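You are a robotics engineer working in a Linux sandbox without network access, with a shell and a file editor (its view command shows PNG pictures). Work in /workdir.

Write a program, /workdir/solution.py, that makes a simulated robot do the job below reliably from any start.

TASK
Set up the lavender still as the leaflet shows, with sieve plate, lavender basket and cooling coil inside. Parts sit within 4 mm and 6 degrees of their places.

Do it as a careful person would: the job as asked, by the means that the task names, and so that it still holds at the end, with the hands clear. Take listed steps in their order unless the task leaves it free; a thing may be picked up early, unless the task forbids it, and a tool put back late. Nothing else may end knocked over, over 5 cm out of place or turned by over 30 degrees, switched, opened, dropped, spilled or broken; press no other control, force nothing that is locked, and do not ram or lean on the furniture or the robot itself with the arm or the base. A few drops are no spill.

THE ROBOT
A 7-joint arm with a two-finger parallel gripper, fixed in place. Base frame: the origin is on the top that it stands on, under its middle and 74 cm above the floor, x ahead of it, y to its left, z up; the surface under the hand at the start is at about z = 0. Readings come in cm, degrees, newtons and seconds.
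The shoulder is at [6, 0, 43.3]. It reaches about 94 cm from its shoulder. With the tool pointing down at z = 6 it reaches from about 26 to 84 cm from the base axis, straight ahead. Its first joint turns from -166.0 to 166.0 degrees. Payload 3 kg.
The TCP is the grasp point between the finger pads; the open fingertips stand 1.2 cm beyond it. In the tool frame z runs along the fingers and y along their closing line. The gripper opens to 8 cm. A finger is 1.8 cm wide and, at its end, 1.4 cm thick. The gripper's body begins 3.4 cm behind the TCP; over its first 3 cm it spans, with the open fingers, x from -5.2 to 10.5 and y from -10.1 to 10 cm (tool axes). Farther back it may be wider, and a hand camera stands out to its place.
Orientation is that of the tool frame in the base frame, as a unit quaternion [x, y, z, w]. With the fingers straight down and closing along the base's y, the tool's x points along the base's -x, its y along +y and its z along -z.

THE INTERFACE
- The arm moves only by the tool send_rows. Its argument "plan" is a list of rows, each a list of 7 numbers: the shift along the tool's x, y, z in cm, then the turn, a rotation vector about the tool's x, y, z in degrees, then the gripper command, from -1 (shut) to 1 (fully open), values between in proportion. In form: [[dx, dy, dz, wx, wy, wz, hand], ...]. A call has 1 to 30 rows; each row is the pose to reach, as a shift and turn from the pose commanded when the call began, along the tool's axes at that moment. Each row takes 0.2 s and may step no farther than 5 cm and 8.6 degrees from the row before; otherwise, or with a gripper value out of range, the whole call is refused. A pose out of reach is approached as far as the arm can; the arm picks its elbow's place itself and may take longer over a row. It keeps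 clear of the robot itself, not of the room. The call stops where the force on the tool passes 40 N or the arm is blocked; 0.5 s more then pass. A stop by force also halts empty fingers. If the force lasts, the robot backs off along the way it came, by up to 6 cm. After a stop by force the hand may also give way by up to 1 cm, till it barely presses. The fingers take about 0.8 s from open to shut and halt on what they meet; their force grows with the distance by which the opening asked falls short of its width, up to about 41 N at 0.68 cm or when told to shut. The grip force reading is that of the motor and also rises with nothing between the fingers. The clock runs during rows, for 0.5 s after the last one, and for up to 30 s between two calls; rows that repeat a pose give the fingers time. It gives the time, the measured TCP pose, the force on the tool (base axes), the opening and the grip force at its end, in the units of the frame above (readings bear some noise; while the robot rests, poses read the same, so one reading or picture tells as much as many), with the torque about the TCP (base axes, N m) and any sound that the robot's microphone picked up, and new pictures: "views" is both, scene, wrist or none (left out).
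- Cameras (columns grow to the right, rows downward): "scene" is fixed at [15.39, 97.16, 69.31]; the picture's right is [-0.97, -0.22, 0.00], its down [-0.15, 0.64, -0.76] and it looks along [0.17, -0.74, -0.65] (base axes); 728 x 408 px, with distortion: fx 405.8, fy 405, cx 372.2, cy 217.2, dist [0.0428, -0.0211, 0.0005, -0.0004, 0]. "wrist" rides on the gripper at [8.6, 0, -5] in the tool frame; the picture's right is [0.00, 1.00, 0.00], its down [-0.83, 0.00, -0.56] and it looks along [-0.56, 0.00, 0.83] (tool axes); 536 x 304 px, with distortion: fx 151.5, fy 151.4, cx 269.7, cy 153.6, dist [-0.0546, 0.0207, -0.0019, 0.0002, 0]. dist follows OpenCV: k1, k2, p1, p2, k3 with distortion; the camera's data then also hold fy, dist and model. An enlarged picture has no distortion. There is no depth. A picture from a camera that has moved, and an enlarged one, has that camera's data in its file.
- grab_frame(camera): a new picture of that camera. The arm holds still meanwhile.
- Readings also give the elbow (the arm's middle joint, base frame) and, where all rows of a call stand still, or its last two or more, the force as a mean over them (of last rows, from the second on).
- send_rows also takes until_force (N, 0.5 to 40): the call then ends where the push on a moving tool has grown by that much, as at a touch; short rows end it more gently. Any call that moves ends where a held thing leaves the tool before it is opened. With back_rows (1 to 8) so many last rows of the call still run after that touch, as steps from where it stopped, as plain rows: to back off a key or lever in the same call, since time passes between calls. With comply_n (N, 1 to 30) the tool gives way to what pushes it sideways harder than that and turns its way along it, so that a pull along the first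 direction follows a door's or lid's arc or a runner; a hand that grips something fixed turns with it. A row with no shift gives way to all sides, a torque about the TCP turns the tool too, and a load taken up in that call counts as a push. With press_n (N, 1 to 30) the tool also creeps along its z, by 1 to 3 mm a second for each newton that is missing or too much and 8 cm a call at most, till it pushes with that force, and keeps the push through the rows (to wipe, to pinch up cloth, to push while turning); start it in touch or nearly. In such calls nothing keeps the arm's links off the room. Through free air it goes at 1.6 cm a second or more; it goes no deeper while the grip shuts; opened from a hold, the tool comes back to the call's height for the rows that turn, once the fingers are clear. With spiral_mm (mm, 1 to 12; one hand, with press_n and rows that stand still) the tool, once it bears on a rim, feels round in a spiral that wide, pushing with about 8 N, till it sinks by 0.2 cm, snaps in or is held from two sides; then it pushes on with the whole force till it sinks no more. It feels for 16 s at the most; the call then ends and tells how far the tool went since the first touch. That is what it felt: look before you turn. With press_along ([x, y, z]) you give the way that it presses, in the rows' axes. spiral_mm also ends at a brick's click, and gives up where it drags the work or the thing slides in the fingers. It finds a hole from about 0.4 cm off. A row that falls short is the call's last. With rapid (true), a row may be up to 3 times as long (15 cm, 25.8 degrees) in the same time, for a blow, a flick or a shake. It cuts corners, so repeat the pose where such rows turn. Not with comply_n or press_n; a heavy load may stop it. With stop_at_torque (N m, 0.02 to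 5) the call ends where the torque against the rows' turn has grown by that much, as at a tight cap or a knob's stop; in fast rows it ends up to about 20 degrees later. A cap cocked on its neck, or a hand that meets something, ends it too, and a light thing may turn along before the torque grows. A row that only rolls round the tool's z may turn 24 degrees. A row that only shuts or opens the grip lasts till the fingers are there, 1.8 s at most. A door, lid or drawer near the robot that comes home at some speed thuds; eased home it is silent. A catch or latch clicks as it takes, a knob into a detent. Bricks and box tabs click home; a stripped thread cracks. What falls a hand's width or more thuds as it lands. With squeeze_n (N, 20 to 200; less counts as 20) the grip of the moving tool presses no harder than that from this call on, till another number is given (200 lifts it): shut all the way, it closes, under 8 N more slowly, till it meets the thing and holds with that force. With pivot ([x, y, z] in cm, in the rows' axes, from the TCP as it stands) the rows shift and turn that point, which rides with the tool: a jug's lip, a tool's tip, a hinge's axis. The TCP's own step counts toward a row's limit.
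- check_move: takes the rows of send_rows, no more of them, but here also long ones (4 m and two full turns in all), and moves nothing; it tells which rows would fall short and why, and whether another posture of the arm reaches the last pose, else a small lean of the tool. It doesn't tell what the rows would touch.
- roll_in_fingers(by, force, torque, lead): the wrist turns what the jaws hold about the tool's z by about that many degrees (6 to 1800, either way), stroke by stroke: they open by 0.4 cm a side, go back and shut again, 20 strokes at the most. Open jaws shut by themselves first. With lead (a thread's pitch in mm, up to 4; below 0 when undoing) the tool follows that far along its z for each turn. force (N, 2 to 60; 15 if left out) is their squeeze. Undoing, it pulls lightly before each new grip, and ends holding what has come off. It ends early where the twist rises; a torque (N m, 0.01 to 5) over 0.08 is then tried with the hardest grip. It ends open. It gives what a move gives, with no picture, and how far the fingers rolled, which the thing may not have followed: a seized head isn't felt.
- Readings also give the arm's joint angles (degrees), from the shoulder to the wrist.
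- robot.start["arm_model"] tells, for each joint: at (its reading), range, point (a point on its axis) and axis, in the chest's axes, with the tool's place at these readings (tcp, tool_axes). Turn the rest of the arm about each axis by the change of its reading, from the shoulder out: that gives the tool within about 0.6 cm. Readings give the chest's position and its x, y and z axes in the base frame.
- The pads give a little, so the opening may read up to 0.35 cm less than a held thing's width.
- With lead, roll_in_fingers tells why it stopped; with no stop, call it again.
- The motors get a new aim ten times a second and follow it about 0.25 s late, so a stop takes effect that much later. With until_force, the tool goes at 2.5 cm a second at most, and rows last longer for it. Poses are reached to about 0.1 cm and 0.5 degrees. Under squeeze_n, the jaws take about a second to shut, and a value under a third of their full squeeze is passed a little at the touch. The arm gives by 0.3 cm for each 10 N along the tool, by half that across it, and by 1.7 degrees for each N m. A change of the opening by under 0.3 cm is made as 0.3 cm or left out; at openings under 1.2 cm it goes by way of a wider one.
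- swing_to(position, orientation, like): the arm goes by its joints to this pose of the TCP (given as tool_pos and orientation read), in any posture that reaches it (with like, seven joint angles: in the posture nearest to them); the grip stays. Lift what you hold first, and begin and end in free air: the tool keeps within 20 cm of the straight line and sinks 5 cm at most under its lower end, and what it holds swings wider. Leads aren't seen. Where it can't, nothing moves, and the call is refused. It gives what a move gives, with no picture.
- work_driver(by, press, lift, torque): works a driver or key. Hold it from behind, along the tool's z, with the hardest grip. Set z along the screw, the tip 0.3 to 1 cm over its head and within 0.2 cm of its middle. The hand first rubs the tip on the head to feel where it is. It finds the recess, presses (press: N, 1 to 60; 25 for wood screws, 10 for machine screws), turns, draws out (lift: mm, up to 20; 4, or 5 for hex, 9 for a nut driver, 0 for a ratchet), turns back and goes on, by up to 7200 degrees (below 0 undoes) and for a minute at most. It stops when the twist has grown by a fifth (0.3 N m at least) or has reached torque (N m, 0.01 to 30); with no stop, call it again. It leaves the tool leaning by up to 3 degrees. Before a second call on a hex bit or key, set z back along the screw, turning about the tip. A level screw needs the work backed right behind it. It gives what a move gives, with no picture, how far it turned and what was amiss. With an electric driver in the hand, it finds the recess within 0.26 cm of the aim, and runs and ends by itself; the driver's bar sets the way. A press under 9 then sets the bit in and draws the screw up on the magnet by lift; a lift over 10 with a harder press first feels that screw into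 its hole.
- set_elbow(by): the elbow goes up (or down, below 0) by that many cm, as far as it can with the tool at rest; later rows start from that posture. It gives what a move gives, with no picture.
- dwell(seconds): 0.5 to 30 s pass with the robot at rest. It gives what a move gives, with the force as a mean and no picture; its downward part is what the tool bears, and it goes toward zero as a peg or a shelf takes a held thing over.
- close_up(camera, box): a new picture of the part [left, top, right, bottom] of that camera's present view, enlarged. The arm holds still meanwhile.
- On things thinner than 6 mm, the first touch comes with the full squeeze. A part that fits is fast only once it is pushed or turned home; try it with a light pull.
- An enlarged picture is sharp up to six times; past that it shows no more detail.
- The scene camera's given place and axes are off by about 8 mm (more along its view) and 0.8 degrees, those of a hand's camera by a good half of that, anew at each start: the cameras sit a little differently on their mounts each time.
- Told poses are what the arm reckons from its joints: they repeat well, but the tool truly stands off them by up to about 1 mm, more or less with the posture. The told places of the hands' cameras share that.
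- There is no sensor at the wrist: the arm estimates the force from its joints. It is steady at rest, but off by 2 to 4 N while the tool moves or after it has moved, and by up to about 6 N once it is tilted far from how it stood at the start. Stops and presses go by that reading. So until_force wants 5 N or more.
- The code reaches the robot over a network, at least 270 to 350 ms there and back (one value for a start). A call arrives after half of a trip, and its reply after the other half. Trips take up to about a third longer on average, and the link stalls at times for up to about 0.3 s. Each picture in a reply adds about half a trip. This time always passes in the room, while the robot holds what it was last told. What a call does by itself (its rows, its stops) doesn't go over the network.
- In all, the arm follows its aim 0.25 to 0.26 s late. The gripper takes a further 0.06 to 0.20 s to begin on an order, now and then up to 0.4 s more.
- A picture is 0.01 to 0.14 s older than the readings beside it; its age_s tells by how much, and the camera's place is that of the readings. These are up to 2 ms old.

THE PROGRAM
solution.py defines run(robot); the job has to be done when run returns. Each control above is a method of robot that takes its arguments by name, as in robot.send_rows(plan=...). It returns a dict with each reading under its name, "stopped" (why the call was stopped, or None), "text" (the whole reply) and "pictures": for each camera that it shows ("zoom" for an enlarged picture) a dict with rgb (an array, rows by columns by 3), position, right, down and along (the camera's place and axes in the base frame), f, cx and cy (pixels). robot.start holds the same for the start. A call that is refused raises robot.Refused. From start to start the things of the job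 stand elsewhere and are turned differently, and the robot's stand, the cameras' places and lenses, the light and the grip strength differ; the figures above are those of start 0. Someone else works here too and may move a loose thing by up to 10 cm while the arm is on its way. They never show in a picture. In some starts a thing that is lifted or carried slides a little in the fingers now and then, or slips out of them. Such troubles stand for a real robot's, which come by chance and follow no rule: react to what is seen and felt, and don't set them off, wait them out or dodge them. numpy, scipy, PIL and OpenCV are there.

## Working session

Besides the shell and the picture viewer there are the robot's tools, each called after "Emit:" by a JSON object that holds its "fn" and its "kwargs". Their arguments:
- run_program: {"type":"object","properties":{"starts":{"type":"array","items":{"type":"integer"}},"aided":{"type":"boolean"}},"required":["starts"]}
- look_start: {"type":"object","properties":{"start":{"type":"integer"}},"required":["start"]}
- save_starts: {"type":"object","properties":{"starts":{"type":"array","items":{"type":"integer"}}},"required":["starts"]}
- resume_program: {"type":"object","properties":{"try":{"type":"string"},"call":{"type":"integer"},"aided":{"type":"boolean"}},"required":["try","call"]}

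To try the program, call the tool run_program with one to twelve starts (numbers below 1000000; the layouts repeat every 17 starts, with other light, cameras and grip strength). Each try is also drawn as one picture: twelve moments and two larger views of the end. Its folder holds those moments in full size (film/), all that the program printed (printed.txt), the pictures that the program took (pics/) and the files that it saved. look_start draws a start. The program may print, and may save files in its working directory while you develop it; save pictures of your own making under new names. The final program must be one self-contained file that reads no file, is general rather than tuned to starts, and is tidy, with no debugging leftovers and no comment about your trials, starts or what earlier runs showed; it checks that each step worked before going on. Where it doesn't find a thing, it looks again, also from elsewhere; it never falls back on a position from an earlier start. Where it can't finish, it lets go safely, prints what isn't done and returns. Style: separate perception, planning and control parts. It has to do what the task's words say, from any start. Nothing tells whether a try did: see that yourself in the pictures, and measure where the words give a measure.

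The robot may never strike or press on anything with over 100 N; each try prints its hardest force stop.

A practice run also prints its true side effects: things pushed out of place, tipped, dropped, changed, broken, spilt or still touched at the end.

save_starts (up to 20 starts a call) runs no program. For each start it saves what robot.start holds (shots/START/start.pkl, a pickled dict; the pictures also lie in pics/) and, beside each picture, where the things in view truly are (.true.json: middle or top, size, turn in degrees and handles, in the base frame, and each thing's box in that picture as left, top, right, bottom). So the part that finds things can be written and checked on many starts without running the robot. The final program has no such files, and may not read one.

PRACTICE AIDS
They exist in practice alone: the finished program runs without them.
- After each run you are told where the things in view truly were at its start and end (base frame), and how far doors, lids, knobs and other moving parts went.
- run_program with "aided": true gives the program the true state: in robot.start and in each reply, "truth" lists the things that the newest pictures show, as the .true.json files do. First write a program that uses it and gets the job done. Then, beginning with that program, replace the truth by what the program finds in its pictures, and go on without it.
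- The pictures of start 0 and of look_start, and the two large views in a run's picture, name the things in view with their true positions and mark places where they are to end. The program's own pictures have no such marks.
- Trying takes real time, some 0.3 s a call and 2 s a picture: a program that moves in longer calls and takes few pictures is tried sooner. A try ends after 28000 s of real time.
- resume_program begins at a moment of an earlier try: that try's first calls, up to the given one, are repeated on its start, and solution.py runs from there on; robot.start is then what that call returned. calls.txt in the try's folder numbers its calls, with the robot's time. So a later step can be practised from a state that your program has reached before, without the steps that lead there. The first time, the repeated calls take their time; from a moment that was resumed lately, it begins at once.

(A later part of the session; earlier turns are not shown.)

```bash
cd /workdir && cat src/j_scout.py src/g_scene.py; cat dev/p1.py; cat dev/w.py
```

```text
# ======================================================================
# Control: getting about, and finding things
# ======================================================================

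def corners_of(*things):
    return np.concatenate([apply(thing.pose, thing.kind.body.corners) for thing in things])


class Scout:
    """Takes the hand through free air, and keeps the scene up to date."""

    SURVEY_HEIGHT, SURVEY_RADIUS = 42.0, 45.0
    SWEEP = ((-18, (0.25, 0.55)), (18, (0.35,)))  # the hand's tilt and the tiles' heights, stop by stop

    def __init__(self, robot):
        self.arm, self.scene = Arm(robot), Scene(Optics())
        self.eyes = Eyes(robot, self.arm, self.scene.optics)
        self.failed = []  # tool poses that turned out to be blocked

    def planner(self, *without):
        return Planner(self.arm.kinematics, self.scene.things(*without), self.arm.joints, self.failed)

    def travel(self, joints, part=None, load=None):
        """Swing to a posture, with the part that is held and its points."""
        space = Space(self.arm.kinematics, self.scene.things(part))
        path = Router(space, self.arm.joints, self.arm.opening, load).path(joints)
        if path is None:
            raise Blocked("there is no free way for the arm")
        for posture in path:
            self.arm.swing(posture)

    def sweep(self, offset=0.0):
        """Views of the whole table from above."""
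        arm, views = self.arm, []
        if arm.tool[2, 3] < self.SURVEY_HEIGHT and self.scene.stand.pose is None:
            arm.slide(moved(arm.tool, UP * (self.SURVEY_HEIGHT - arm.tool[2, 3])), 10, None)
        bearings = np.arange(-105, 96, 20)[::-1 if arm.tool[1, 3] > 0 else 1] + offset
        for bearing, (tilt, heights) in zip(bearings, itertools.cycle(self.SWEEP)):
            spot = arm.kinematics.shoulder * (1, 1, 0) + level(bearing) * self.SURVEY_RADIUS + UP * self.SURVEY_HEIGHT
            with contextlib.suppress(Blocked):
                self.travel(arm.kinematics.best(tool_down(spot, bearing, tilt), arm.kinematics.strain))
                arm.open(FULL_OPENING)
                views += [self.eyes.tile((0.5, height), 2) for height in heights]
        return views

    def survey(self):
        """Find everything, sweeping the table anew if need be; then learn how the camera sits."""
        views = []
        for offset in (0, 10, -10):
            views += self.sweep(offset)
            self.scene.optics.balance(views)
            self.scene.survey(views)
            if not self.scene.missing() and self.scene.has(LEAFLET):
                break
        if self.scene.stand.pose is None:
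            raise Trouble("the stand is not to be seen")
        stand, search = self.scene.stand, self.scene.search(views, self.scene.stand)
        self.scene.optics.calibrate(views + self.views_round(stand, (30, 20, 30, 20)), stand, search.screens)
        for thing in self.scene.things(stand):
            if thing.kind is not WALL:
                self.scene.refit(views, thing)

    def views_round(self, thing, distances, margin=1.0):
        """Views of a thing from as many sides as there are distances, as far as the hand can get there."""
        views = []
        for k, distance in enumerate(distances):
            yaw = heading(thing.middle) + (k + 0.5) * 360 / len(distances) - 180
            joints = self.planner().lookout(thing.middle, distance, yaw + np.arange(-30, 31, 15))
            if joints is not None:
                with contextlib.suppress(Blocked):
                    self.travel(joints)
                    self.arm.open(FULL_OPENING)
                    views.append(self.eyes.on(corners_of(thing), margin))
        return views

    def find(self, part):
        """Look for a part where it should be, then round that place, then all over the table; tells if it is found."""
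        scene = self.scene
        if part.pose is not None:
            if self.verify(part, [part.pose]):
                return True
            views = self.views_round(part, (38, 38, 38), 18.0)
            scene.refresh(views, scene.loose_near(part, 25.0))
            if self.verify(part, self.likeliest(scene.guesses(views, part, part.middle, 25.0))):
                return True
        for offset in (10, -10):
            part.pose = None
            if self.verify(part, self.likeliest(scene.guesses(self.sweep(offset), part, np.zeros(3), 88.0))):
                return True
        return False

    @staticmethod
    def likeliest(guesses):
        return [guess.pose for guess in guesses[:3] if guess.score > FAINT]

    def verify(self, part, poses):
        """Look closely at these places in turn, till the part is seen at one of them."""
        before = part.pose
        for part.pose in poses:
            if self.scene.examine(self.views_round(part, (23, 23, 23), 5.0), part):
                return True
        part.pose = before
        return False
# ======================================================================
# Perception: what stands where on the table
# ======================================================================

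class Optics:
    """What is learnt about the hand camera: the colour balance, and how it truly sits on its mount."""

    def __init__(self):
        self.gain, self.mount = np.ones(3), np.eye(4)

    def balance(self, views):
        """Take the commonest colour near the robot, the table's, for a neutral grey."""
        ground = np.array([level(a) * r for a in range(-70, 71, 2) for r in range(22, 56, 2)])
        colours = []
        for view in views:
            pixels = view.pixels(ground)
            column, row = pixels[view.within(pixels)].astype(int).T
            colours.append(view.rgb[row, column].astype(float))
        colours = np.concatenate(colours)
        self.gain = TABLE_GREY / np.median(colours[np.ptp(colours, axis=1) < 0.25 * colours.max(axis=1)], axis=0)

    def calibrate(self, views, stand, screens):
        """Fit the mount and the stand's pose together."""
        sights = [(view, screens_before(view, stand.middle, STAND.body.reach, screens))
                  for view in views if view.shows(stand.middle, 12)]

        def sightings(values):
            mount, pose = self.mount @ nudged(np.eye(4), values[6:]), nudged(stand.pose, values[:6])
            return [(view, view.told @ mount, STAND.body, pose, hiding) for view, hiding in sights]

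        values, outlines = fit_edges(sightings, [*RESTING, *[0.5] * 3, *[0.4] * 3], (16, 10, 6, 4, 3, 2))
        self.mount, stand.pose = self.mount @ nudged(np.eye(4), values[6:]), nudged(stand.pose, values[:6])
        return support_of(outlines)


class Scene:
    """The stand, the parts and the other things, as last seen."""

    def __init__(self, optics):
        self.optics, self.stand, self.others = optics, Thing(STAND), []
        self.parts = [Thing(kind) for kind in PARTS]
        self.named = {thing.name: thing for thing in [self.stand, *self.parts]}

    def things(self, *without):
        return [t for t in [self.stand, *self.parts, *self.others] if t.pose is not None and t not in without]

    def search(self, views, *without):
        return Search(views, self.things(*without))

    def missing(self):
        return [thing for thing in [self.stand, *self.parts] if thing.pose is None]

    def has(self, kind):
        return any(thing.kind is kind for thing in self.others)

    def loose_near(self, part, radius):
        """The other things round a part that somebody might have moved."""
        return [thing for thing in self.things(part) if not thing.seated and thing.kind not in (LEAFLET, WALL)
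                and np.linalg.norm((thing.middle - part.middle)[:2]) < radius]

    def riders(self, thing):
        """The parts that stand on a board."""
        return [part for part in self.things(thing) if part.kind.on and ground_under(part.middle, [thing])]

    def move(self, thing, pose):
        for part in self.riders(thing):
            part.pose = pose @ inverse(thing.pose) @ part.pose
        thing.pose = pose

    def holes_for(self, kind):
        return [t.pose @ kind.stowed for t in self.others if t.kind is PARTS_BOARD and kind.stowed is not None]

    def supports(self, part):
        """The things that a seated part stands on."""
        return [self.named[name] for name in (part.kind.on, *(["cooling coil"] if part.name == "swan neck" else []))]

    def seat_of(self, part):
        """Where the part belongs, going by the things that it stands on."""
        first, *second = self.supports(part)
        seat = first.pose @ part.kind.seat
        if second:
            high, low = apply(first.pose, SOCKETS[0]), apply(second[0].pose, SOCKETS[1])
            seat = frame([*(high + low)[:2] / 2, seat[2, 3]]) @ turn(z=heading(low - high)) @ shift(-NECK_SPAN / 2)
        return seat

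    def depth_of(self, part):
        """How far the part has to rise to come out of the seat or the hole that it is in."""
        places = [(hole, HOLE_DEPTH) for hole in self.holes_for(part.kind)] + [(self.seat_of(part), part.kind.depth)]
        return max([depth for pose, depth in places if np.linalg.norm(part.middle - apply(pose, part.kind.body.middle))
                    < 1.5 + depth / 2] + [0.0])

    def refit(self, views, thing):
        """Take the thing's pose from the views if they bear it out; gives their rating."""
        find = self.search(views, thing).again(thing.kind, thing.pose, slack_at_rest(thing.pose))
        if find.score > PLAUSIBLE:
            thing.pose = find.pose
        return find.score

    def touch_up(self, views, thing):
        """Correct the pose of a thing that has not moved; tells whether the views show it."""
        find = self.search(views, thing).fitted(thing.kind, thing.pose, SEATED)
        if find.score > FAINT:
            thing.pose = find.pose
        return find.score > FAINT

    def refresh(self, views, things):
        """Check those of the things that are well in view, and follow any that has left its place."""
        for thing in things:
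            search = self.search(views, thing)
            if search.share_in_view(thing.kind, thing.pose) > 0.6:
                find = search.again(thing.kind, thing.pose, slack_at_rest(thing.pose))
                if find.score < FAINT:
                    self.follow(views, thing)
                elif find.score > CONVINCING and not thing.kind.alike(thing.pose, find.pose, 0.3, 3):
                    self.move(thing, find.pose)

    def follow(self, views, thing):
        """Look for a thing round the place where it was; tells whether it is found."""
        for guess in self.guesses(views, thing, thing.middle, 14.0)[:1]:
            if guess.score > PLAUSIBLE + 0.05:
                self.move(thing, guess.pose)
                return True
        return False

    def guesses(self, views, thing, centre, radius):
        """Where the thing may be at rest within `radius` of a point, the likeliest first."""
        kind = thing.kind
        search = self.search(views, thing, *self.riders(thing))
        finds = [find for height in ((0, BOARD_TOP) if kind.on else (0,))
                 for find in search.candidates(kind, (0, *kind.rests), (*centre[:2], height), radius)]
        return ranked(finds + [search.again(kind, hole, RESTING) for hole in self.holes_for(kind)])

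    def sits(self, views, part):
        """Whether the views show the part in its seat; if so, it counts as seated."""
        search, kind = self.search(views, part), part.kind
        seat = kind.spun(self.seat_of(part), part.pose)
        find = simplest_of([search.fitted(kind, seat, RESTING), search.again(kind, seat, LOOSE)], 0.75)
        off = apply(find.pose, kind.body.middle) - apply(seat, kind.body.middle)
        part.seated = find.score > PLAUSIBLE - 0.05 and abs(off[2]) < 0.3 and kind.alike(seat, find.pose, 0.5, 4)
        if part.seated:
            part.pose = frame([*find.pose[:2, 3], seat[2, 3]]) @ turn(z=heading(find.pose[:3, 0]))
        return part.seated

    def examine(self, views, part):
        """Find a part, however it lies, in close views of the place where it should be; tells whether it is there."""
        search, kind = self.search(views, part), part.kind
        if self.depth_of(part) == kind.depth and self.sits(views, part):
            return True
        finds = [search.again(kind, part.pose, slack_at_rest(part.pose)), *self.guesses(views, part, part.middle, 5.0)]
        rest = best_of(finds)
        finds = [rest, search.again(kind, rest.pose, LOOSE), search.again(kind, part.pose, LOOSE)]
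        if best_of(finds).score < CONVINCING:
            points = [part.middle, apply(rest.pose, kind.body.middle)][:2 if rest.score > FAINT else 1]
            finds += [search.tumbled(kind, point + UP) for point in points]
        find = simplest_of(finds, 0.8)
        if find.score > PLAUSIBLE:
            part.pose = find.pose
        return find.score > PLAUSIBLE

    def survey(self, views):
        """Find whatever is still missing in views from above."""
        if self.stand.pose is None:
            self.stand.pose = next((f.pose for f in self.search(views).candidates(STAND, (0,), radius=70, count=2)
                                    if f.score > 0.2), None)
            if self.stand.pose is None:
                return
            self.optics.calibrate(views, self.stand, self.search(views, self.stand).screens)
        self.find_parts_board(views)
        self.find_leaflet(views)
        self.find_small_things(views)

    def find_parts_board(self, views):
        """The swan neck stands in this board, and tells it from other boards."""
        neck, search = self.named["swan neck"], self.search(views)
        if neck.pose is None:
            pairs = [(board, search.fitted(neck.kind, board.pose @ neck.kind.stowed, RESTING / 2))
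                     for find in search.candidates(PARTS_BOARD, (0,)) for half_turn in (0, 180)
                     for board in [search.fitted(PARTS_BOARD, nudged(find.pose, (0, 0, 0, 0, 0, half_turn),
                                                                     PARTS_BOARD.body.middle), RESTING)]]
            for board, found in sorted(pairs, key=lambda pair: -pair[0].score - pair[1].score)[:1]:
                if min(board.score, found.score) > PLAUSIBLE:
                    neck.pose = found.pose
                    self.others.append(Thing(PARTS_BOARD, board.pose))

    def find_leaflet(self, views):
        if not self.has(LEAFLET):
            for find in self.search(views).facing_robot(LEAFLET, 100)[:1]:
                if find.score > CONVINCING:
                    self.others += [Thing(LEAFLET, find.pose), Thing(WALL, find.pose)]

    def find_small_things(self, views):
        """Give each piece of the table to the kind that matches it best; parts may also lie on their sides."""
        kinds = [part.kind for part in self.missing() if part.name != "swan neck"]
        search = self.search(views)
        finds = [find for kind in kinds for find in search.candidates(kind, (0,))]
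        finds += [search.fitted(kind, pose, RESTING / 2) for kind in kinds for pose in self.holes_for(kind)]
        finds += [find for kind in (PLANT, PHIAL) for find in search.candidates(kind, (0,), radius=112, count=5)]
        sure = assigned(finds, CONVINCING)
        search = Search(views, self.things() + sure)
        for kind in kinds:
            if not any(find.kind is kind for find in sure):
                finds += search.candidates(kind, kind.rests)
        for find in assigned(finds, PLAUSIBLE):
            if find.kind.on:
                self.named[find.kind.name].pose = find.pose
            else:
                self.others.append(Thing(find.kind, find.pose))


def assigned(finds, least):
    """The best finds that leave each other room, one for each part."""
    taken = []
    for find in ranked(finds):
        if find.score > least and not any(find.kind.on and other.kind is find.kind or overlap(find, other) for other in taken):
            taken.append(find)
    return taken
from vv import *
START=pickle.load(open('/workdir/shots/0/start.pkl','rb'))
def world(s):
    sc=scene_of(pickle.load(open(f'/workdir/dev/w{s}.pkl','rb'))['things'])
    if s==1: sc.named['funnel'].pose=shift(18,-78.8)
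    return sc
def tilt_of(T): return angle_between(T[:3,2],-UP)
if __name__=='__main__':
  K=Kinematics(START); D={}
  for s in map(int,sys.argv[1:]):
    sc=world(s); q=np.array(START['joint angles'],float); out=[]; T0=time.time()
    for part in sc.parts:
      for attempt in range(4):
        t0=time.time(); k=part.kind; g=sc.seat_of(part); depth=sc.depth_of(part); P=Planner(K,sc.things(part),q); tag=''
        plan=P.transfer(k,part.pose,depth,[(g,k.depth)])
        if plan is None or not attempt and P.regrasp_pays(k,plan,[(g,k.depth)]):
            other=P.transfer(k,part.pose,depth,[(h,HOLE_DEPTH) for h in sc.holes_for(k)]+P.parking(k,part.middle))
            if other: tag='PARK '; plan=other
        t1=time.time()
        if plan is None:
            push=P.nudge(k,part.pose); out.append(k.name+' NOPLAN %.0f+%.0fs %s'%(t1-t0,time.time()-t1,push and (push.tool[:3,3],push.way,tilt_of(push.tool))))
            if push: part.pose=push.outcome; continue
            part.pose=g; break
        D.setdefault(k.name,[]).append('%.1f/%.0f'%(plan.grasp.tool[2,3],angle_between(plan.grasp.tool[:3,2],-UP)))
        a=Router(Space(K,sc.things()),q,plan.pick.opening,None).path(plan.pick.joints)
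        low=K.nearest(moved(plan.pick.pose@plan.grasp.tool,plan.pick.route.loaded),plan.pick.joints)
        b=Router(Space(K,sc.things(part)),low,plan.grasp.width,load_of(k,plan.grasp)).path(plan.place.joints)
        q=K.nearest(moved(plan.place.pose@plan.grasp.tool,plan.place.route.empty),plan.place.joints); part.pose=plan.place.pose
        if tag or not a or not b or plan.pick.cost+plan.place.cost>9 or time.time()-t0>12: out.append('%s%s c%.0f(%.0f %.0f) t%.0f,%.0f p%s%s %.0f+%.0fs'%(tag,k.name.split()[-1][:6],plan.cost,plan.pick.cost,plan.place.cost,tilt_of(plan.pick.pose@plan.grasp.tool),tilt_of(plan.place.pose@plan.grasp.tool),len(a) if a else 'NONE',len(b) if b else 'NONE',t1-t0,time.time()-t1))
        if not tag: break
    print(s,'%.0fs'%(time.time()-T0),' | '.join(out),flush=True)
  if 0:
    for n,v in D.items(): print(n,' '.join(v))
# ---------------- development wrapper: logs only ----------------
import pickle, time, traceback, os
np.set_printoptions(precision=2,suppress=True,linewidth=200)
LOGF=open('log.txt','w'); VIEWS=[]; T0=time.time()
def log(*a): print('%4d %4.0fs'%(PX.n,time.time()-T0),*a,file=LOGF,flush=True)
class Proxy:
    def __init__(s,r,start): s.r=r; s.start=start; s.Refused=r.Refused; s.n=0; s.truth={}; s.last=[]
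    def __getattr__(s,name):
        f=getattr(s.r,name)
        def call(**k):
            s.n+=1
            try: rep=f(**k)
            except s.r.Refused as e: log('REFUSED',name,str(e)[:30],A.arm.joints.round(),np.round(k.get('like',0))); raise
            if rep.get('truth'):
                s.last=rep['truth']
                for t in rep['truth']: s.truth[t['name']]=t
            if rep.get('stopped'): log('  stop',name,str(rep['stopped']).replace('the force on the tool changed by as much as was asked','touch')[:60 if 'as was asked' not in str(rep['stopped']) else 26],rep.get('force'),rep.get('tool_pos'))
            for line in rep['text'].split('\n'):
                if line.startswith(('sound','heard')) : log('  ',line[:100])
            if name=='check_move' and 'every row' not in rep['text']: log('  check',rep['text'][:200])
            return rep
        return call
def err(t):
    c=[u for u in PX.last if u['name'].endswith(t.name)]
    if not c or t.pose is None: return '-'
    P=apply(t.pose,t.kind.body.corners); m=t.middle if abs(t.pose[2,2])<.99 or t.kind.period else (P.min(0)+P.max(0))/2
    u=min(c,key=lambda u:np.linalg.norm(m-u['centre']))
    return 'err%s tilt %.1f/%s'%((m-u['centre']).round(2),angle_between(t.pose[:3,2],UP),u['tilt'])+(' yaw%.1f'%wrap(heading(t.pose[:3,0])-u['yaw'],t.kind.period) if t.kind.period else '')
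def hook(cls,name,after=None,before=None):
    f=getattr(cls,name)
    def g(self,*a,**k):
        if before: before(self,*a,**k)
        t=time.time(); r=f(self,*a,**k)
        if after: after(self,r,time.time()-t,*a,**k)
        return r
    setattr(cls,name,g)
def snap(sc): return [(t.name,None if t.pose is None else t.pose.copy(),t.seated) for t in [sc.stand,*sc.parts,*sc.others]]
def on_tile(e,v,dt,*a,**k):
    if VIEWS: VIEWS[-1].setdefault('after',snap(A.scene))
    VIEWS.append(dict(n=PX.n,png=cv2.imencode('.png',v.rgb)[1],told=v.told,f=v.f,centre=v.centre,tool=v.tool,opening=e.arm.opening,mount=e.optics.mount,gain=e.optics.gain,before=snap(A.scene),truth=PX.last,joints=e.arm.joints))
hook(Eyes,'tile',on_tile)
FITS=[]
hook(Search,'fitted',lambda s,r,dt,*a,**k: FITS.append(int(100*r.score)))
def on_refit(sc,r,dt,views,t,*a):
    VIEWS[-1].setdefault('refit',[]).append((t.name,t.pose.copy(),r))
    if len(views)<4: log('    refit',t.name,'s%.2f'%r,err(t))
hook(Scene,'refit',on_refit)
hook(Scene,'touch_up',lambda sc,r,dt,v,t: log('    support',t.name,FITS[-1],err(t)))
hook(Scene,'move',None,lambda sc,t,p: log('  MOVED',t.name,'from',t.middle,'to',apply(p,t.kind.body.middle)))
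hook(Scene,'examine',lambda sc,r,dt,v,t: (VIEWS[-1].update(after=snap(sc)),log('  EXAMINE',t.name,r,len(v),'views best',max(FITS[-30:],default=0),t.middle,err(t),'%.0fs'%dt)),lambda *a: FITS.clear())
hook(Scene,'guesses',lambda sc,r,dt,v,t,c,rad: rad>10 and log('  GUESSES',t.name,rad,[('%.2f'%f.score,apply(f.pose,t.kind.body.middle).round().tolist()) for f in r[:3]],'%.0fs'%dt))
hook(Arm,'feel_in',lambda a,r,dt,f: log('  FEEL',a.tool[:3,3]),lambda a,f: log('  feel from',a.tool[:3,3]))
hook(Scene,'sits',lambda sc,r,dt,v,t: (VIEWS[-1].update(after=snap(sc)),log('  sits' if r else '  NOT SITS',FITS[-3:],err(t),'rel',t.pose[:3,3]-sc.seat_of(t)[:3,3])))
hook(Scene,'follow',lambda sc,r,dt,v,t,*a: log('  FOLLOW',t.name,r,t.middle,err(t),'%.0fs'%dt))
def on_obs(a,r,dt,part,sup=(),*x,**k):
    VIEWS[-1].update(after=snap(a.scene),held=part.name)
    d=inverse(a.intended.tool)@a.grasp.tool; e=''
    if sup or k:
        s=part.kind.spun(a.scene.seat_of(part),part.pose); e='toseat %s %.1f'%(part.pose[:3,3]-s[:3,3],gap(s,part.pose)[1])
    log('  held',FITS[:5],'shift',d[:3,3],vector_of(d[:3,:3]).round(1),err(part),e,'w%.2f'%a.arm.opening,'F',a.arm.force)
hook(Assembler,'observe',on_obs,lambda *a,**k: FITS.clear())
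def tilt_of(T): return angle_between(T[:3,2],-UP)
def on_plan(a,p,dt,part): log(' NOPLAN','%.0fs'%dt) if p is None else log(' plan',part.name,'c%.1f(%.1f %.1f)'%(p.cost,p.pick.cost,p.place.cost),'grasp',p.grasp.tool[:3,3],'w',p.grasp.width,'tilts %.0f %.0f'%(tilt_of(p.pick.pose@p.grasp.tool),tilt_of(p.place.pose@p.grasp.tool)),'open',p.pick.opening,p.place.opening,'depth',p.pick.depth,p.place.depth,'%.0fs'%dt)
hook(Assembler,'plan',on_plan)
hook(Planner,'nudge',lambda p,r,dt,*a: log(' NUDGE',r and (r.tool[:3,3],r.way,tilt_of(r.tool)),'%.0fs'%dt))
hook(Assembler,'insert',None,lambda a,part,v,s: log(' insert' if s else ' PARK',part.name,'c%.1f'%v.cost,v.pose[:3,3],'tilt %.0f'%tilt_of(v.pose@a.grasp.tool),v.joints.round()))
hook(Scout,'travel',lambda s,r,dt,j,*a: np.abs(s.arm.joints-j).max()>6 and log('  posture off',s.arm.joints-j))
hook(Scout,'find',None,lambda s,p: log(' FIND',p.name))
def on_survey(s,r,dt):
    sc=s.scene; m=sc.optics.mount; PX.last=list(PX.truth.values())
    log('survey mount',m[:3,3],vector_of(m[:3,:3]),'missing',[t.name for t in sc.missing()])
    for t in sc.things(): log('    ',t.name,t.middle,err(t))
hook(Scout,'survey',on_survey)
def before_install(a,part):
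    pickle.dump(dict(start=PX.start,things=snap(a.scene),gain=a.scene.optics.gain,mount=a.scene.optics.mount,asked=a.arm.asked),open('state_%s.pkl'%part.name.replace(' ','_'),'wb'))
    log('=====',part.name)
hook(Assembler,'install',None,before_install)
_print=print
def print(*a,**k):
    _print(*a,**k)
    if 'file' not in k: log('!!',*a)
KINDS={k.name:k for k in (PARTS_BOARD,LEAFLET,PLANT,PHIAL,WALL)}
RESUME=None; UNTIL=None
try: exec(open('/workdir/dev/cfg.py').read())
except OSError: pass
_run=run; _init=Assembler.__init__
def init(self,robot):
    global A
    A=self; _init(self,robot)
    if RESUME:
        sc=self.scene; sc.optics.gain,sc.optics.mount=S['gain'],S['mount']
        for n,p,seated in S['things']:
            if n in sc.named: sc.named[n].pose,sc.named[n].seated=p,seated
            else: sc.others.append(Thing(KINDS[n],p))
        self.arm.read(robot.dwell(seconds=0.5)); self.arm.asked=S['asked']; self.scout.survey=lambda: None
    f=self.install
    def inst(part):
        if part.name==UNTIL: raise KeyboardInterrupt
        if not part.seated: f(part)
    self.install=inst
Assembler.__init__=init
def run(robot):
    global PX,S
    if RESUME: S=pickle.load(open(RESUME,'rb'))
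    PX=Proxy(robot,S['start'] if RESUME else {k:v for k,v in robot.start.items()})
    try: _run(PX)
    except KeyboardInterrupt: pass
    except Exception: print(traceback.format_exc()[-900:])
    finally:
        if VIEWS: VIEWS[-1].setdefault('after',snap(A.scene))
        pickle.dump(VIEWS,open('views.pkl','wb'))
```

```bash
cd /workdir && cd dev && (OMP_NUM_THREADS=1 timeout 400 python3 p1.py 6 11 5 14 > /tmp/pa.txt 2>&1 & OMP_NUM_THREADS=1 timeout 400 python3 p1.py 13 15 16 > /tmp/pb.txt 2>&1; wait); cat /tmp/pa.txt /tmp/pb.txt
```

```text
6 124s column c2(1 0) t30,30 p12 20+0s | PARK flask c3(1 1) t30,30 p22 15+0s | cooler c4(1 1) t40,40 p12 39+0s
11 118s column c2(0 0) t22,22 p12 14+0s | cooler c4(1 1) t40,40 p12 36+0s | PARK neck c7(2 2) t48,48 p21 6+0s | PARK neck c5(1 1) t48,48 p11 7+0s | PARK neck c5(1 1) t48,48 p11 7+0s | PARK neck c5(1 1) t48,48 p11 7+0s
5 78s PARK flask c3(2 0) t30,30 p23 16+0s | cooler c4(1 2) t22,22 p12 30+0s
13 119s column c2(1 1) t22,22 p12 15+0s | PARK flask c3(2 0) t22,22 p23 23+0s | cooler c4(1 2) t30,30 p13 30+0s
15 112s column c2(1 0) t22,22 p12 15+0s | cooler c2(0 0) t40,40 p12 44+0s | PARK coil c13(5 1) t36,50 p21 4+0s
16 97s burner c9(2 4) t22,22 p13 20+0s | column c2(1 0) t22,22 p12 19+0s | cooler c2(1 1) t15,15 p32 22+0s
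```

```bash
cd /workdir && cat dev/p2.py; cat src/b_kin.py; cat src/d_things.py
```

```text
from p1 import *
K=Kinematics(START)
def upto(s,name):
    sc=world(s)
    for p in sc.parts:
        if name in p.name: return sc,p
        p.pose=sc.seat_of(p); p.seated=True
def limiter(sc,part,tool,op):
    return min((round(hand_distance(tool,op,columns_of(apply(t.pose,t.kind.points))),2),t.name.split()[-1]) for t in sc.things(part))
if __name__=='__main__':
    sc,part=upto(int(sys.argv[1]),sys.argv[2]); k=part.kind; P=Planner(K,sc.things(part),START['joint angles']); R=[]
    print(part.pose[:3,3],part.pose[:3,2],'clear',P.space.clearance(apply(part.pose,k.points)))
    for g in grasps_of(k):
        best=max(((P.space.hand_room(p@g.tool,g.width+1,1.2),n,p) for n,p in enumerate(k.spins(part.pose)) if (p@g.tool)[2,2]<.3 and P.space.hand_room(p@g.tool,g.width+1,1.2)!=0),key=lambda x:x[0],default=None)
        if best: R.append((best[0],g,best[2]))
    for r,g,p in sorted(R,key=lambda x:-x[0]+x[1].cost/50)[:int(sys.argv[3])]:
        T=p@g.tool
        print('%.2f c%.1f'%(r,g.cost),g.tool[:3,3],'gt%.0f'%tilt_of(g.tool),'t%.0f'%tilt_of(T),limiter(sc,part,T,g.width+1),'eff%.1f'%K.least_costs([T],P.effort)[0],'routes',[round(c,1) for c,_ in P.routes(k,p,g,0,g.width+1,13.5)])
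# ======================================================================
# The arm's kinematics
# ======================================================================

class Kinematics:
    """Forward and inverse kinematics of the seven joints, in the angles that the robot reads out."""

    UPPER_ARM, ELBOW_OFFSET, FOREARM, WRIST_OFFSET, WRIST_TO_TCP = 31.6, 8.25, 38.4, 8.8, 20.7

    def __init__(self, start):
        model = start["arm_model"]
        self.shoulder = np.array(model["point"][0]) + np.array(start["chest position"])
        self.low, self.high = np.array(model["range"], float).T

    def frames(self, joints):
        """The frames after each joint and the tool's frame: [..., 8, 4, 4]."""
        joints = np.radians(np.asarray(joints, float))
        steps = (((0, 0, 0), 2, 1), ((0, 0, 0), 1, 1), ((0, 0, self.UPPER_ARM), 2, 1),
                 ((self.ELBOW_OFFSET, 0, 0), 1, 1), ((-self.ELBOW_OFFSET, 0, self.FOREARM), 2, 1),
                 ((0, 0, 0), 1, 1), ((-self.WRIST_OFFSET, 0, 0), 2, 1))
        T = frame(self.shoulder)
        result = []
        for k, (offset, axis, _) in enumerate(steps):
            link = np.broadcast_to(frame(offset), joints.shape[:-1] + (4, 4)).copy()
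            i, j = (axis + 1) % 3, (axis + 2) % 3
            link[..., i, i] = link[..., j, j] = np.cos(joints[..., k])
            link[..., j, i] = np.sin(joints[..., k])
            link[..., i, j] = -link[..., j, i]
            T = T @ link
            result.append(T)
        result.append(T @ shift(z=self.WRIST_TO_TCP))
        return np.stack(result, axis=-3)

    def tool(self, joints):
        return self.frames(joints)[..., 7, :, :]

    def solutions(self, poses, last):
        """Four solutions for each tool pose and angle of the last joint, [poses, 4 * angles, 7]; NaN where none is."""
        x, y, z, tcp = np.repeat(np.asarray(poses)[:, :3], len(last), axis=0).transpose(2, 0, 1)
        q7 = np.radians(np.tile(last, len(poses)))
        x6 = np.cos(q7)[:, None] * x - np.sin(q7)[:, None] * y
        y6 = np.cross(z, x6)
        wrist = tcp - self.WRIST_TO_TCP * z + self.WRIST_OFFSET * x6 - self.shoulder
        span = np.linalg.norm(wrist, axis=1)
        a, upper, fore = self.ELBOW_OFFSET, self.UPPER_ARM, self.FOREARM
        l1, l2 = math.hypot(a, upper), math.hypot(a, fore)
        with np.errstate(invalid="ignore"):
            q4 = np.arccos((span ** 2 - l1 ** 2 - l2 ** 2) / (2 * l1 * l2)) + math.atan2(a, upper) + math.atan2(a, fore)
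            along = fore + upper * np.cos(q4) + a * np.sin(q4)
            across = -a - upper * np.sin(q4) + a * np.cos(q4)
            wz, wx = np.sum(wrist * z, axis=1), np.sum(wrist * x6, axis=1)
            spread = np.arccos(along / np.hypot(wz, wx))
        found = []
        for side in (1, -1):
            q6 = np.arctan2(-wx, wz) + side * spread
            z5 = np.cos(q6)[:, None] * z - np.sin(q6)[:, None] * x6
            x4 = (wrist - along[:, None] * z5) / across[:, None]
            y4 = np.cross(z5, x4)
            q5 = np.arctan2(-np.sum(y6 * x4, axis=1), np.sum(y6 * y4, axis=1))
            z3 = np.cos(q4)[:, None] * z5 - np.sin(q4)[:, None] * x4
            for lean in (1, -1):
                q1 = np.arctan2(lean * z3[:, 1], lean * z3[:, 0])
                q2 = lean * np.arccos(np.clip(z3[:, 2], -1, 1))
                y2 = np.stack([-np.sin(q1), np.cos(q1), 0 * q1], axis=1)
                q3 = np.arctan2(-np.sum(y4 * np.cross(y2, z3), axis=1), np.sum(y4 * y2, axis=1))
                found.append(np.stack([q1, q2, q3, q4, q5, q6, q7], axis=1).reshape(len(poses), -1, 7))
        q = np.degrees(np.concatenate(found, axis=1))
        q[..., 5] = wrap(q[..., 5] - 73) + 73
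        return q

    def postures(self, T, last=None):
        """The postures that reach the tool pose T, at these angles of the last joint or all along its range."""
        q = self.solutions([T], np.arange(self.low[6], self.high[6], 2.0) if last is None else last)[0]
        return q[self.margin(q) >= 0]

    def least_costs(self, poses, cost):
        """For each pose, roughly the least `cost(postures)`; infinite where it is out of reach."""
        q = self.solutions(poses, np.arange(self.low[6], self.high[6], 4.0))
        with np.errstate(invalid="ignore"):
            untwist = q[..., 2] * np.clip(1.3 - np.abs(q[..., 1]) / 12, 0, 1)
            q[..., 0], q[..., 2] = wrap(q[..., 0] + untwist), q[..., 2] - untwist
            return np.where(self.margin(q) >= 0, cost(q), np.inf).min(axis=1)

    def best(self, T, cost):
        """The posture at T for which `cost(postures)` is least, or None."""
        found = self.postures(T)
        if not len(found):
            return None
        seeds = found[np.argsort(cost(found))[:3], 6]
        upright = found[np.argmin(np.abs(found[:, 1])), 6]
        found = self.postures(T, np.add.outer([*seeds, upright], np.linspace(-2, 2, 21)).ravel())
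        return found[np.argmin(cost(found))]

    def nearest(self, T, joints, leeway=12):
        """The easiest posture at T that keeps within about `leeway` of these joint angles, or None."""
        return self.best(T, lambda q: self.strain(q) + np.sum(((q - joints) / leeway) ** 2, axis=-1))

    def strain(self, joints):
        """A cost for twisted postures and for joints near their ends."""
        slack = np.minimum(joints - self.low, self.high - joints)
        tight = np.maximum(1 - slack / (25, 20, 25, 12, 25, 20, 20), 0)
        return 6 * np.sum(tight ** 2, axis=-1) + (joints[..., 2] / 45) ** 2 + (joints[..., 4] / 110) ** 2

    def margin(self, joints):
        """How far the joint nearest to one of its ends is from it."""
        return np.minimum(joints - self.low, self.high - joints).min(axis=-1)


# ======================================================================
# What is known beforehand: the robot's own shape and the shapes of the things
# ======================================================================

FINGERTIP, FULL_OPENING = 1.2, 8.0
PAD_AHEAD, PAD_BEHIND, PAD_ASIDE = 1.1, 0.6, 0.85  # how far a pad reaches from the TCP
LENS = np.array([8.6, 0.0, -5.0])
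CLEAR_SIGHT = unit([-0.4, 0.0, 0.92])  # a line of sight from the lens that passes well clear of the fingers

PALM = Body(
    Box(HAND, (-1.85, 1.85), (-10.2, 10.2), (-3.4, -5.0)),
    Box(HAND, (-2.25, 2.25), (-10.4, 10.4), (-5.0, -7.0)),
    Box(HAND, (-2.8, 2.8), (-10.4, 10.4), (-7.0, -10.0)),
    Box(HAND, (-3.5, 3.5), (-10.0, 10.0), (-10.0, -15.0)),
    Box(HAND, (-5.3, -2.0), (-2.1, 2.1), (-4.3, -8.5)),
    Box(HAND, (-1.4, 1.4), (-1.4, 1.4), (-1.4, 1.4), at=shift(9.0, 0, -6.6) @ turn(y=-34)),
    Box(HAND, (0, 6.5), (-0.7, 0.7), (-0.7, 0.7), at=shift(2.5, 0, -9.6) @ turn(y=-23)),
    tube(HAND, 4.8, (0, 0, -10.5), (0, 0, -18)),
)


@functools.lru_cache(maxsize=None)
def fingers_at(opening):
    """The fingers in the tool's frame when they are this far apart."""
    boxes = []
    for side in (0, 180):
        at = turn(z=side) @ shift(y=opening / 2)
        boxes += [Box(HAND, (-0.9, 0.9), (0, 1.45), (-0.7, FINGERTIP), at=at),
                  Box(HAND, (-1.0, 1.0), (-0.55, 0), (-2.2, 0), at=at @ shift(0, 1.45, -0.6) @ turn(x=33)),
                  Box(HAND, (-1.05, 1.05), (1.1, 2.65), (-3.4, -2.2), at=at)]
    return Body(*boxes)


PLINTH = Body(Box(IRON, (-20, 15), (-12.8, 22), (7, 10)), tube(IRON, 12.0, (0, 0, 0), (0, 0, 7)),
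              tube(IRON, 3.5, (-16, 17.5, 10), (-16, 17.5, 100)), tube(HAND, 8.0, (5, 0, 10), (5, 0, 46)))


class Hold:
    """A stretch of a part, from `low` to `high` along the z of `at`, that the pads can squeeze along its y.

    Between the two `blind` tilts of the hand, the camera would see too little of the part."""

    def __init__(self, width, low, high, at=None, cost=0.0, blind=(0, 0)):
        self.width, self.low, self.high, self.cost, self.blind = width, low, high, cost, blind
        self.at = np.eye(4) if at is None else at


class Kind:
    """A kind of thing. `period` is the turn after which it looks the same (0: round); `bulk` is the room it takes.

    A part goes `depth` deep into its `seat`, a pose in the frame of the thing that it stands `on`.
    `weight` is its centre of mass, `rests` are the tilts in which it can lie on the table, and
    `stowed` is its pose on the parts board, if that has a hole for it. A part with a `dial` is round
    but for the needle on its top, which has this heading."""

    def __init__(self, name, body, period=0, bulk=None, on=None, seat=None, depth=0.0, holds=(), weight=0.0, rests=(),
                 stowed=None, dial=None):
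        self.name, self.body, self.bulk, self.dial = name, body, bulk or body, dial
        self.round, self.period = not period, period if dial is None else 360
        self.on, self.seat, self.depth, self.holds, self.rests, self.stowed = on, seat, depth, holds, rests, stowed
        self.weight = np.array([0.0, 0.0, weight]) if np.isscalar(weight) else np.array(weight, float)
        self.foot = np.linalg.norm(body.corners[body.corners[:, 2] < 0.01, :2], axis=1).max(initial=0)

    def points(self):
        return self.bulk.surface(0.6 if self.on else 0.9 if self.bulk.reach < 25 else 2.5)

    def colours(self):
        """The materials by which it stands out from the table."""
        shapes = self.body.shapes if self.on else self.body.shapes[:1]
        materials = {material for shape in shapes for material in shape.materials}
        return list(materials - {STEEL, WHITE, IRON} or materials)

    def spins(self, pose):
        """All the poses in which it looks as it does in this one."""
        return [pose @ turn(z=a) for a in range(0, 360, self.period or 10)]

    def spun(self, pose, near):
        """Of all the poses in which it looks as it does in `pose`, the one most like `near`."""
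        relative = pose[:3, :3].T @ near[:3, :3]
        angle = math.degrees(math.atan2(relative[1, 0] - relative[0, 1], relative[0, 0] + relative[1, 1]))
        return pose @ turn(z=round(angle / self.period) * self.period if self.period else angle)

    def alike(self, first, second, distance, angle):
        """Whether it looks the same in two poses, to within this distance of its middle and this angle."""
        centred = [pose @ frame(self.body.middle) for pose in (self.spun(first, second), second)]
        return close(*centred, distance, angle)

    def attitudes(self, tilt, step):
        """Its poses on the table at this tilt and at headings `step` apart, with its middle over the origin."""
        pose = turn(x=tilt)
        middle = apply(pose, self.body.middle)
        pose = moved(pose, [-middle[0], -middle[1], -apply(pose, self.body.corners)[:, 2].min()])
        span = 360 if tilt % 180 else 1 if self.round else self.period
        return [turn(z=yaw) @ pose for yaw in np.arange(0, span, step)]


BOILER_X, COOLER_X, BOARD_TOP, POST_ANGLES = -7.0, 9.0, 2.2, (90, 210, 330)
NECK_SPAN = COOLER_X - BOILER_X
SOCKETS = (0, 0, 7.0), (0, 0, 14.0)  # the mouths for the swan neck, on the dome and on the coil


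def station(x, spread, shoulder, bore):
    """Three posts with pins round a brass ring."""
    z = BOARD_TOP
    posts = [Lathe(IRON, (0, z), (0.45, z), (0.45, shoulder), (0.22, shoulder), (0.22, shoulder + 1.17),
                   (0.13, shoulder + 1.4), (0, shoulder + 1.4), at=frame(level(a) * spread + [x, 0, 0]))
             for a in POST_ANGLES]
    return [Lathe(BRASS, (bore, z), (bore + 0.28, z), (bore + 0.28, z + 0.6), (bore, z + 0.6), at=shift(x)), *posts]


def ring_kind(name, inner, outer, spread, seat):
    lugs = [Lathe(IRON, (0.4, 0), (0.74, 0), (0.74, 1), (0.27, 1), (0.27, 0.2), at=frame(level(a) * spread))
            for a in POST_ANGLES]
    body = Body(Lathe(IRON, (inner, 0), (outer, 0), (outer, 1), (inner + 0.12, 1), (inner, 0.88)), *lugs)
    holds = [Hold(outer - inner, 0, 1, turn(z=aside) @ shift(y=-(inner + outer) / 2) @ turn(z=flip), abs(aside) / 100)
             for aside in (0, -14, 14, -28, 28) for flip in (0, 180)]
    return Kind(name, body, 120, on="stand", seat=seat, depth=1.4, holds=holds, weight=0.5)


def swan_neck_body():
    bends = [(0, 0, 7.4), (5.05, 0, 7.85), (11.05, 0, 7.05), (15.5, 0, 5.6), (NECK_SPAN, 0, 3.8), (NECK_SPAN, 0, 1.8)]
    return Body(
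        Lathe(BRASS, (0, 3.8), (0.42, 3.8), (0.55, 3.95), (0.55, 5.2), (1, 5.2), (1, 5.55), COPPER, (0.9, 5.55),
              BRASS, (0.9, 8.5), (0.9, 10.1), (0.54, 10.1), (0.34, 9.9), (0.34, 8), (0, 8)),
        Lathe(BRASS, (0, 0), (0.42, 0), (0.55, 0.15), (0.55, 1.4), (1, 1.4), (1, 1.8), (0, 1.8), at=shift(NECK_SPAN)),
        *[tube(COPPER, 0.64, a, b) for a, b in zip(bends, bends[1:])])


STAND = Kind("stand", Body(Box(WOOD, (-16.94, 16.94), (-8.46, 8.46), (0, BOARD_TOP - 0.18)),
                           *station(BOILER_X, 5.8, 8.0, 2.72), *station(COOLER_X, 4.6, 12.0, 2.42)), 360)

# The parts, in the order of the leaflet.
PARTS = (
    Kind("spirit burner",
         Body(Lathe(BRASS, (0, 0), (2.3, 0), (2.5, 0.2), (2.5, 2.2), STEEL, (0.6, 3), (0.6, 3.8), WHITE, (0.3, 3.8),
                    (0.3, 4.4), (0.2, 4.5), (0, 4.5))),
         on="stand", seat=shift(BOILER_X, 0, BOARD_TOP), depth=0.7, weight=1.4, rests=(90, 130),
         holds=[Hold(5.0, 0.4, 2.2), Hold(1.2, 3.0, 3.8)]),
    ring_kind("large ring", 4.0, 5.2, 5.8, shift(BOILER_X, 0, 8.0)),
    Kind("boiler",
         Body(Lathe(COPPER, (0, 0), (3.55, 0), (3.9, 0.45), (3.9, 0.9), (4.7, 0.9), (4.7, 1.2), (5, 2.15), (5, 3.4),
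                    (4.3, 4.8), (2.9, 5.8), BRASS, (2.9, 6.2), (2.9, 7.8), (2.68, 7.8), COPPER, (2.6, 7.68), (2.6, 6.2),
                    (2, 6.2), (2, 5.8), (3, 4), (3, 0.5), (0, 0.5))),
         on="large ring", seat=shift(z=0.1), depth=0.9, weight=3.3, rests=(90, 115, 180),
         holds=[Hold(5.8, 5.8, 7.8)]),
    Kind("sieve plate",
         Body(Lathe(STEEL, (0, 0), (2.5, 0), (2.5, 0.18), (0.59, 0.18), (0.59, 2.4), (0, 2.4))),
         on="boiler", seat=shift(z=6.2), depth=1.6, weight=0.5, rests=(132,), holds=[Hold(1.2, 0.2, 2.4)]),
    Kind("short column",
         Body(Lathe(BRASS, (2.2, 0), (2.4, 0), (2.52, 0.15), (2.52, 1.1), (2.88, 1.1), COPPER, (2.85, 1.9), (2.85, 7.5),
                    (2.65, 7.5), (2.55, 7.38), (2.55, 2.25), (1.93, 2.25), BRASS, (1.93, 2.1), (2.2, 1.9))),
         on="boiler", seat=shift(z=6.72), depth=1.1, weight=3.5, rests=(90, 180), holds=[Hold(5.7, 2.0, 7.5)]),
    Kind("lavender basket",
         Body(Lathe(PURPLE, (0, 0), (2.3, 0), STEEL, (2.3, 3.87), (2.37, 3.87), (2.37, 4), PURPLE, (2.25, 4),
                    STEEL, (0.59, 4), (0.59, 7.1), (0, 7.1))),
         on="short column", seat=shift(z=2.28), depth=5.2, weight=2.4, rests=(90,),
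         holds=[Hold(1.2, 4.0, 7.1), Hold(4.6, 0.2, 4.0, cost=3)]),
    Kind("onion dome",
         Body(Lathe(BRASS, (2.25, 0), (2.36, 0), (2.48, 0.15), (2.48, 1), (2.85, 1), COPPER, (2.85, 1.3), (3.4, 1.9),
                    (3.57, 2.65), (3.4, 3.5), (2.72, 4.3), BRASS, (1.09, 5.2), (1.09, 7), (0.82, 7), COPPER,
                    (0.63, 6.78), (0.63, 4.5), (2.25, 3))),
         on="short column", seat=shift(z=6.5), depth=1.0, weight=2.9, rests=(65, 123),
         holds=[Hold(2.15, 5.2, 7.0), Hold(7.1, 1.9, 3.5, cost=4)]),
    Kind("blue flask",
         Body(Lathe(BLUE, (0, 0), (1.95, 0), (2.2, 0.3), (2.2, 2), (1.15, 3.42), (1.15, 5.2), (0.89, 5.2),
                    (0.78, 5.07), (0.78, 3.4), (0, 3.4))),
         on="stand", seat=shift(COOLER_X, 0, BOARD_TOP), depth=0.7, weight=1.9, rests=(90, 109, 180),
         holds=[Hold(2.3, 3.45, 5.2), Hold(4.4, 0.3, 2.0, cost=3)]),
    Kind("funnel",
         Body(Lathe(WHITE, (0.32, 0), (0.62, 0), (0.75, 0.12), (0.75, 1.4), (1.2, 1.4), (2, 2.6), (2, 3.6), (1.68, 3.6),
                    (1.68, 2.6), (0.32, 1.55))),
         on="blue flask", seat=shift(z=3.8), depth=1.4, weight=2.2, rests=(62, 90, 180), stowed=shift(8, -7, 0.6),
         holds=[Hold(4.0, 2.6, 3.6), Hold(1.5, 0.1, 1.4, cost=3)]),
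    ring_kind("small ring", 2.67, 4.0, 4.6, shift(COOLER_X, 0, 12.0)),
    Kind("tall cooler",
         Body(Lathe(COPPER, (0.42, 0), (2.25, 0), (2.45, 0.25), (2.45, 0.8), (2.9, 0.8), BRASS, (2.9, 2.7),
                    COPPER, (2.9, 2.8), BRASS, (2.9, 7.86), COPPER, (2.9, 7.96), (2.9, 10), (2.73, 10), (2.6, 9.76),
                    (2.6, 1.2), (1.38, 1.2), (0.42, 0.6))),
         on="small ring", seat=shift(z=0.1), depth=0.9, weight=4.3, rests=(90, 180), holds=[Hold(5.8, 1.0, 10.0)]),
    Kind("cooling coil",
         Body(Lathe(COPPER, (0, 0), (0.25, 0), (0.35, 0.1), BRASS, (0.35, 2), (1.17, 2.55), (1.17, 2.9), (0, 2.9)),
              tube(COPPER, 1.9, (0, 0, 3.6), (0, 0, 9.7)),
              Lathe(BRASS, (0, 11), (2.5, 11), (2.5, 11.3), (1.09, 11.3), (1.09, 14), (0.82, 14), (0.63, 13.78),
                    (0.63, 12), (0, 12))),
         on="tall cooler", seat=shift(z=-1.6), depth=11.6, weight=8.0, rests=(86,), stowed=shift(1, -7),
         holds=[Hold(2.15, 11.4, 14.0, blind=(-100, -35)), Hold(3.9, 5.0, 9.7, cost=3)]),
    Kind("swan neck", swan_neck_body(), 360, on="onion dome", seat=shift(z=1.8), depth=1.4, weight=(6.9, 0, 6.2),
         rests=(90, -90), stowed=shift(z=0.6),
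         holds=[Hold(1.28, -0.3, 0.3, shift(7.0, 0, 7.6) @ turn(x=roll) @ turn(z=flip), abs(roll) / 25)
                for flip in (0, 180) for roll in (0, -30, 30, -60, 60, -90, 90)]),
    Kind("thermometer",
         Body(Lathe(STEEL, (0, 0), (0.18, 0), (0.3, 0.1), (0.3, 1.5), (1.67, 1.5), (1.67, 2.7), WHITE, (1.62, 2.8),
                    (0, 2.8))),
         on="swan neck", seat=shift(z=8.6), depth=1.5, weight=2.1, rests=(45, 90, 180), stowed=shift(15, -7, 0.5),
         dial=200.0, holds=[Hold(3.33, 1.5, 2.8, turn(z=a)) for a in range(0, 360, 20)]),
)

# What else stands on the table. The wall is behind the leaflet.
PARTS_BOARD = Kind("parts board", Body(Box(WOOD, (-2.5, 18.5), (-9.5, 2.5), (0, 2)),
                                       Box(WOOD, (-2, 2), (-2, 2), (2, 5.8))), 360)
HOLE_DEPTH = 2.0
SHEET = Box(PRINT, (-21.1, 21.1), (0, 0.2), (0, 30.3), at=shift(0, -9.6, 0.2) @ turn(x=-29.5))
LEAFLET = Kind("leaflet", Body(SHEET), 360, bulk=Body(SHEET, Box(WHITE, (-21.1, 21.1), (-5, 9.7), (0, 8))))
WALL = Kind("wall", Body(Box(TABLE, (-30, 110), (9.5, 9.6), (0, 70))), 360)
PLANT = Kind("lavender plant",
             Body(Lathe(CLAY, (0, 0), (4, 0), (5.3, 8), (5.45, 10.3), (4.9, 10.3), IRON, (4.3, 8.2), (0, 8.2))),
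             bulk=Body(Lathe(CLAY, (0, 0), (4, 0), (5.6, 10), (9.3, 14), (9.3, 23), (7.5, 27), (7, 32.5), (0, 32.5))))
PHIAL = Kind("oil phial", Body(Lathe(GLASS, (0, 0), (1.7, 0), WHITE, (1.7, 1.3), GLASS, (1.7, 4.3), (1.7, 4.8),
                                     (0.9, 6.3), IRON, (0.9, 6.55), (0.9, 8), (0, 8))))


class Thing:
    """A thing of some kind; its pose is None while it is unknown."""

    def __init__(self, kind, pose=None):
        self.kind, self.name, self.pose, self.seated = kind, kind.name, pose, False

    @property
    def middle(self):
        return apply(self.pose, self.kind.body.middle)
```

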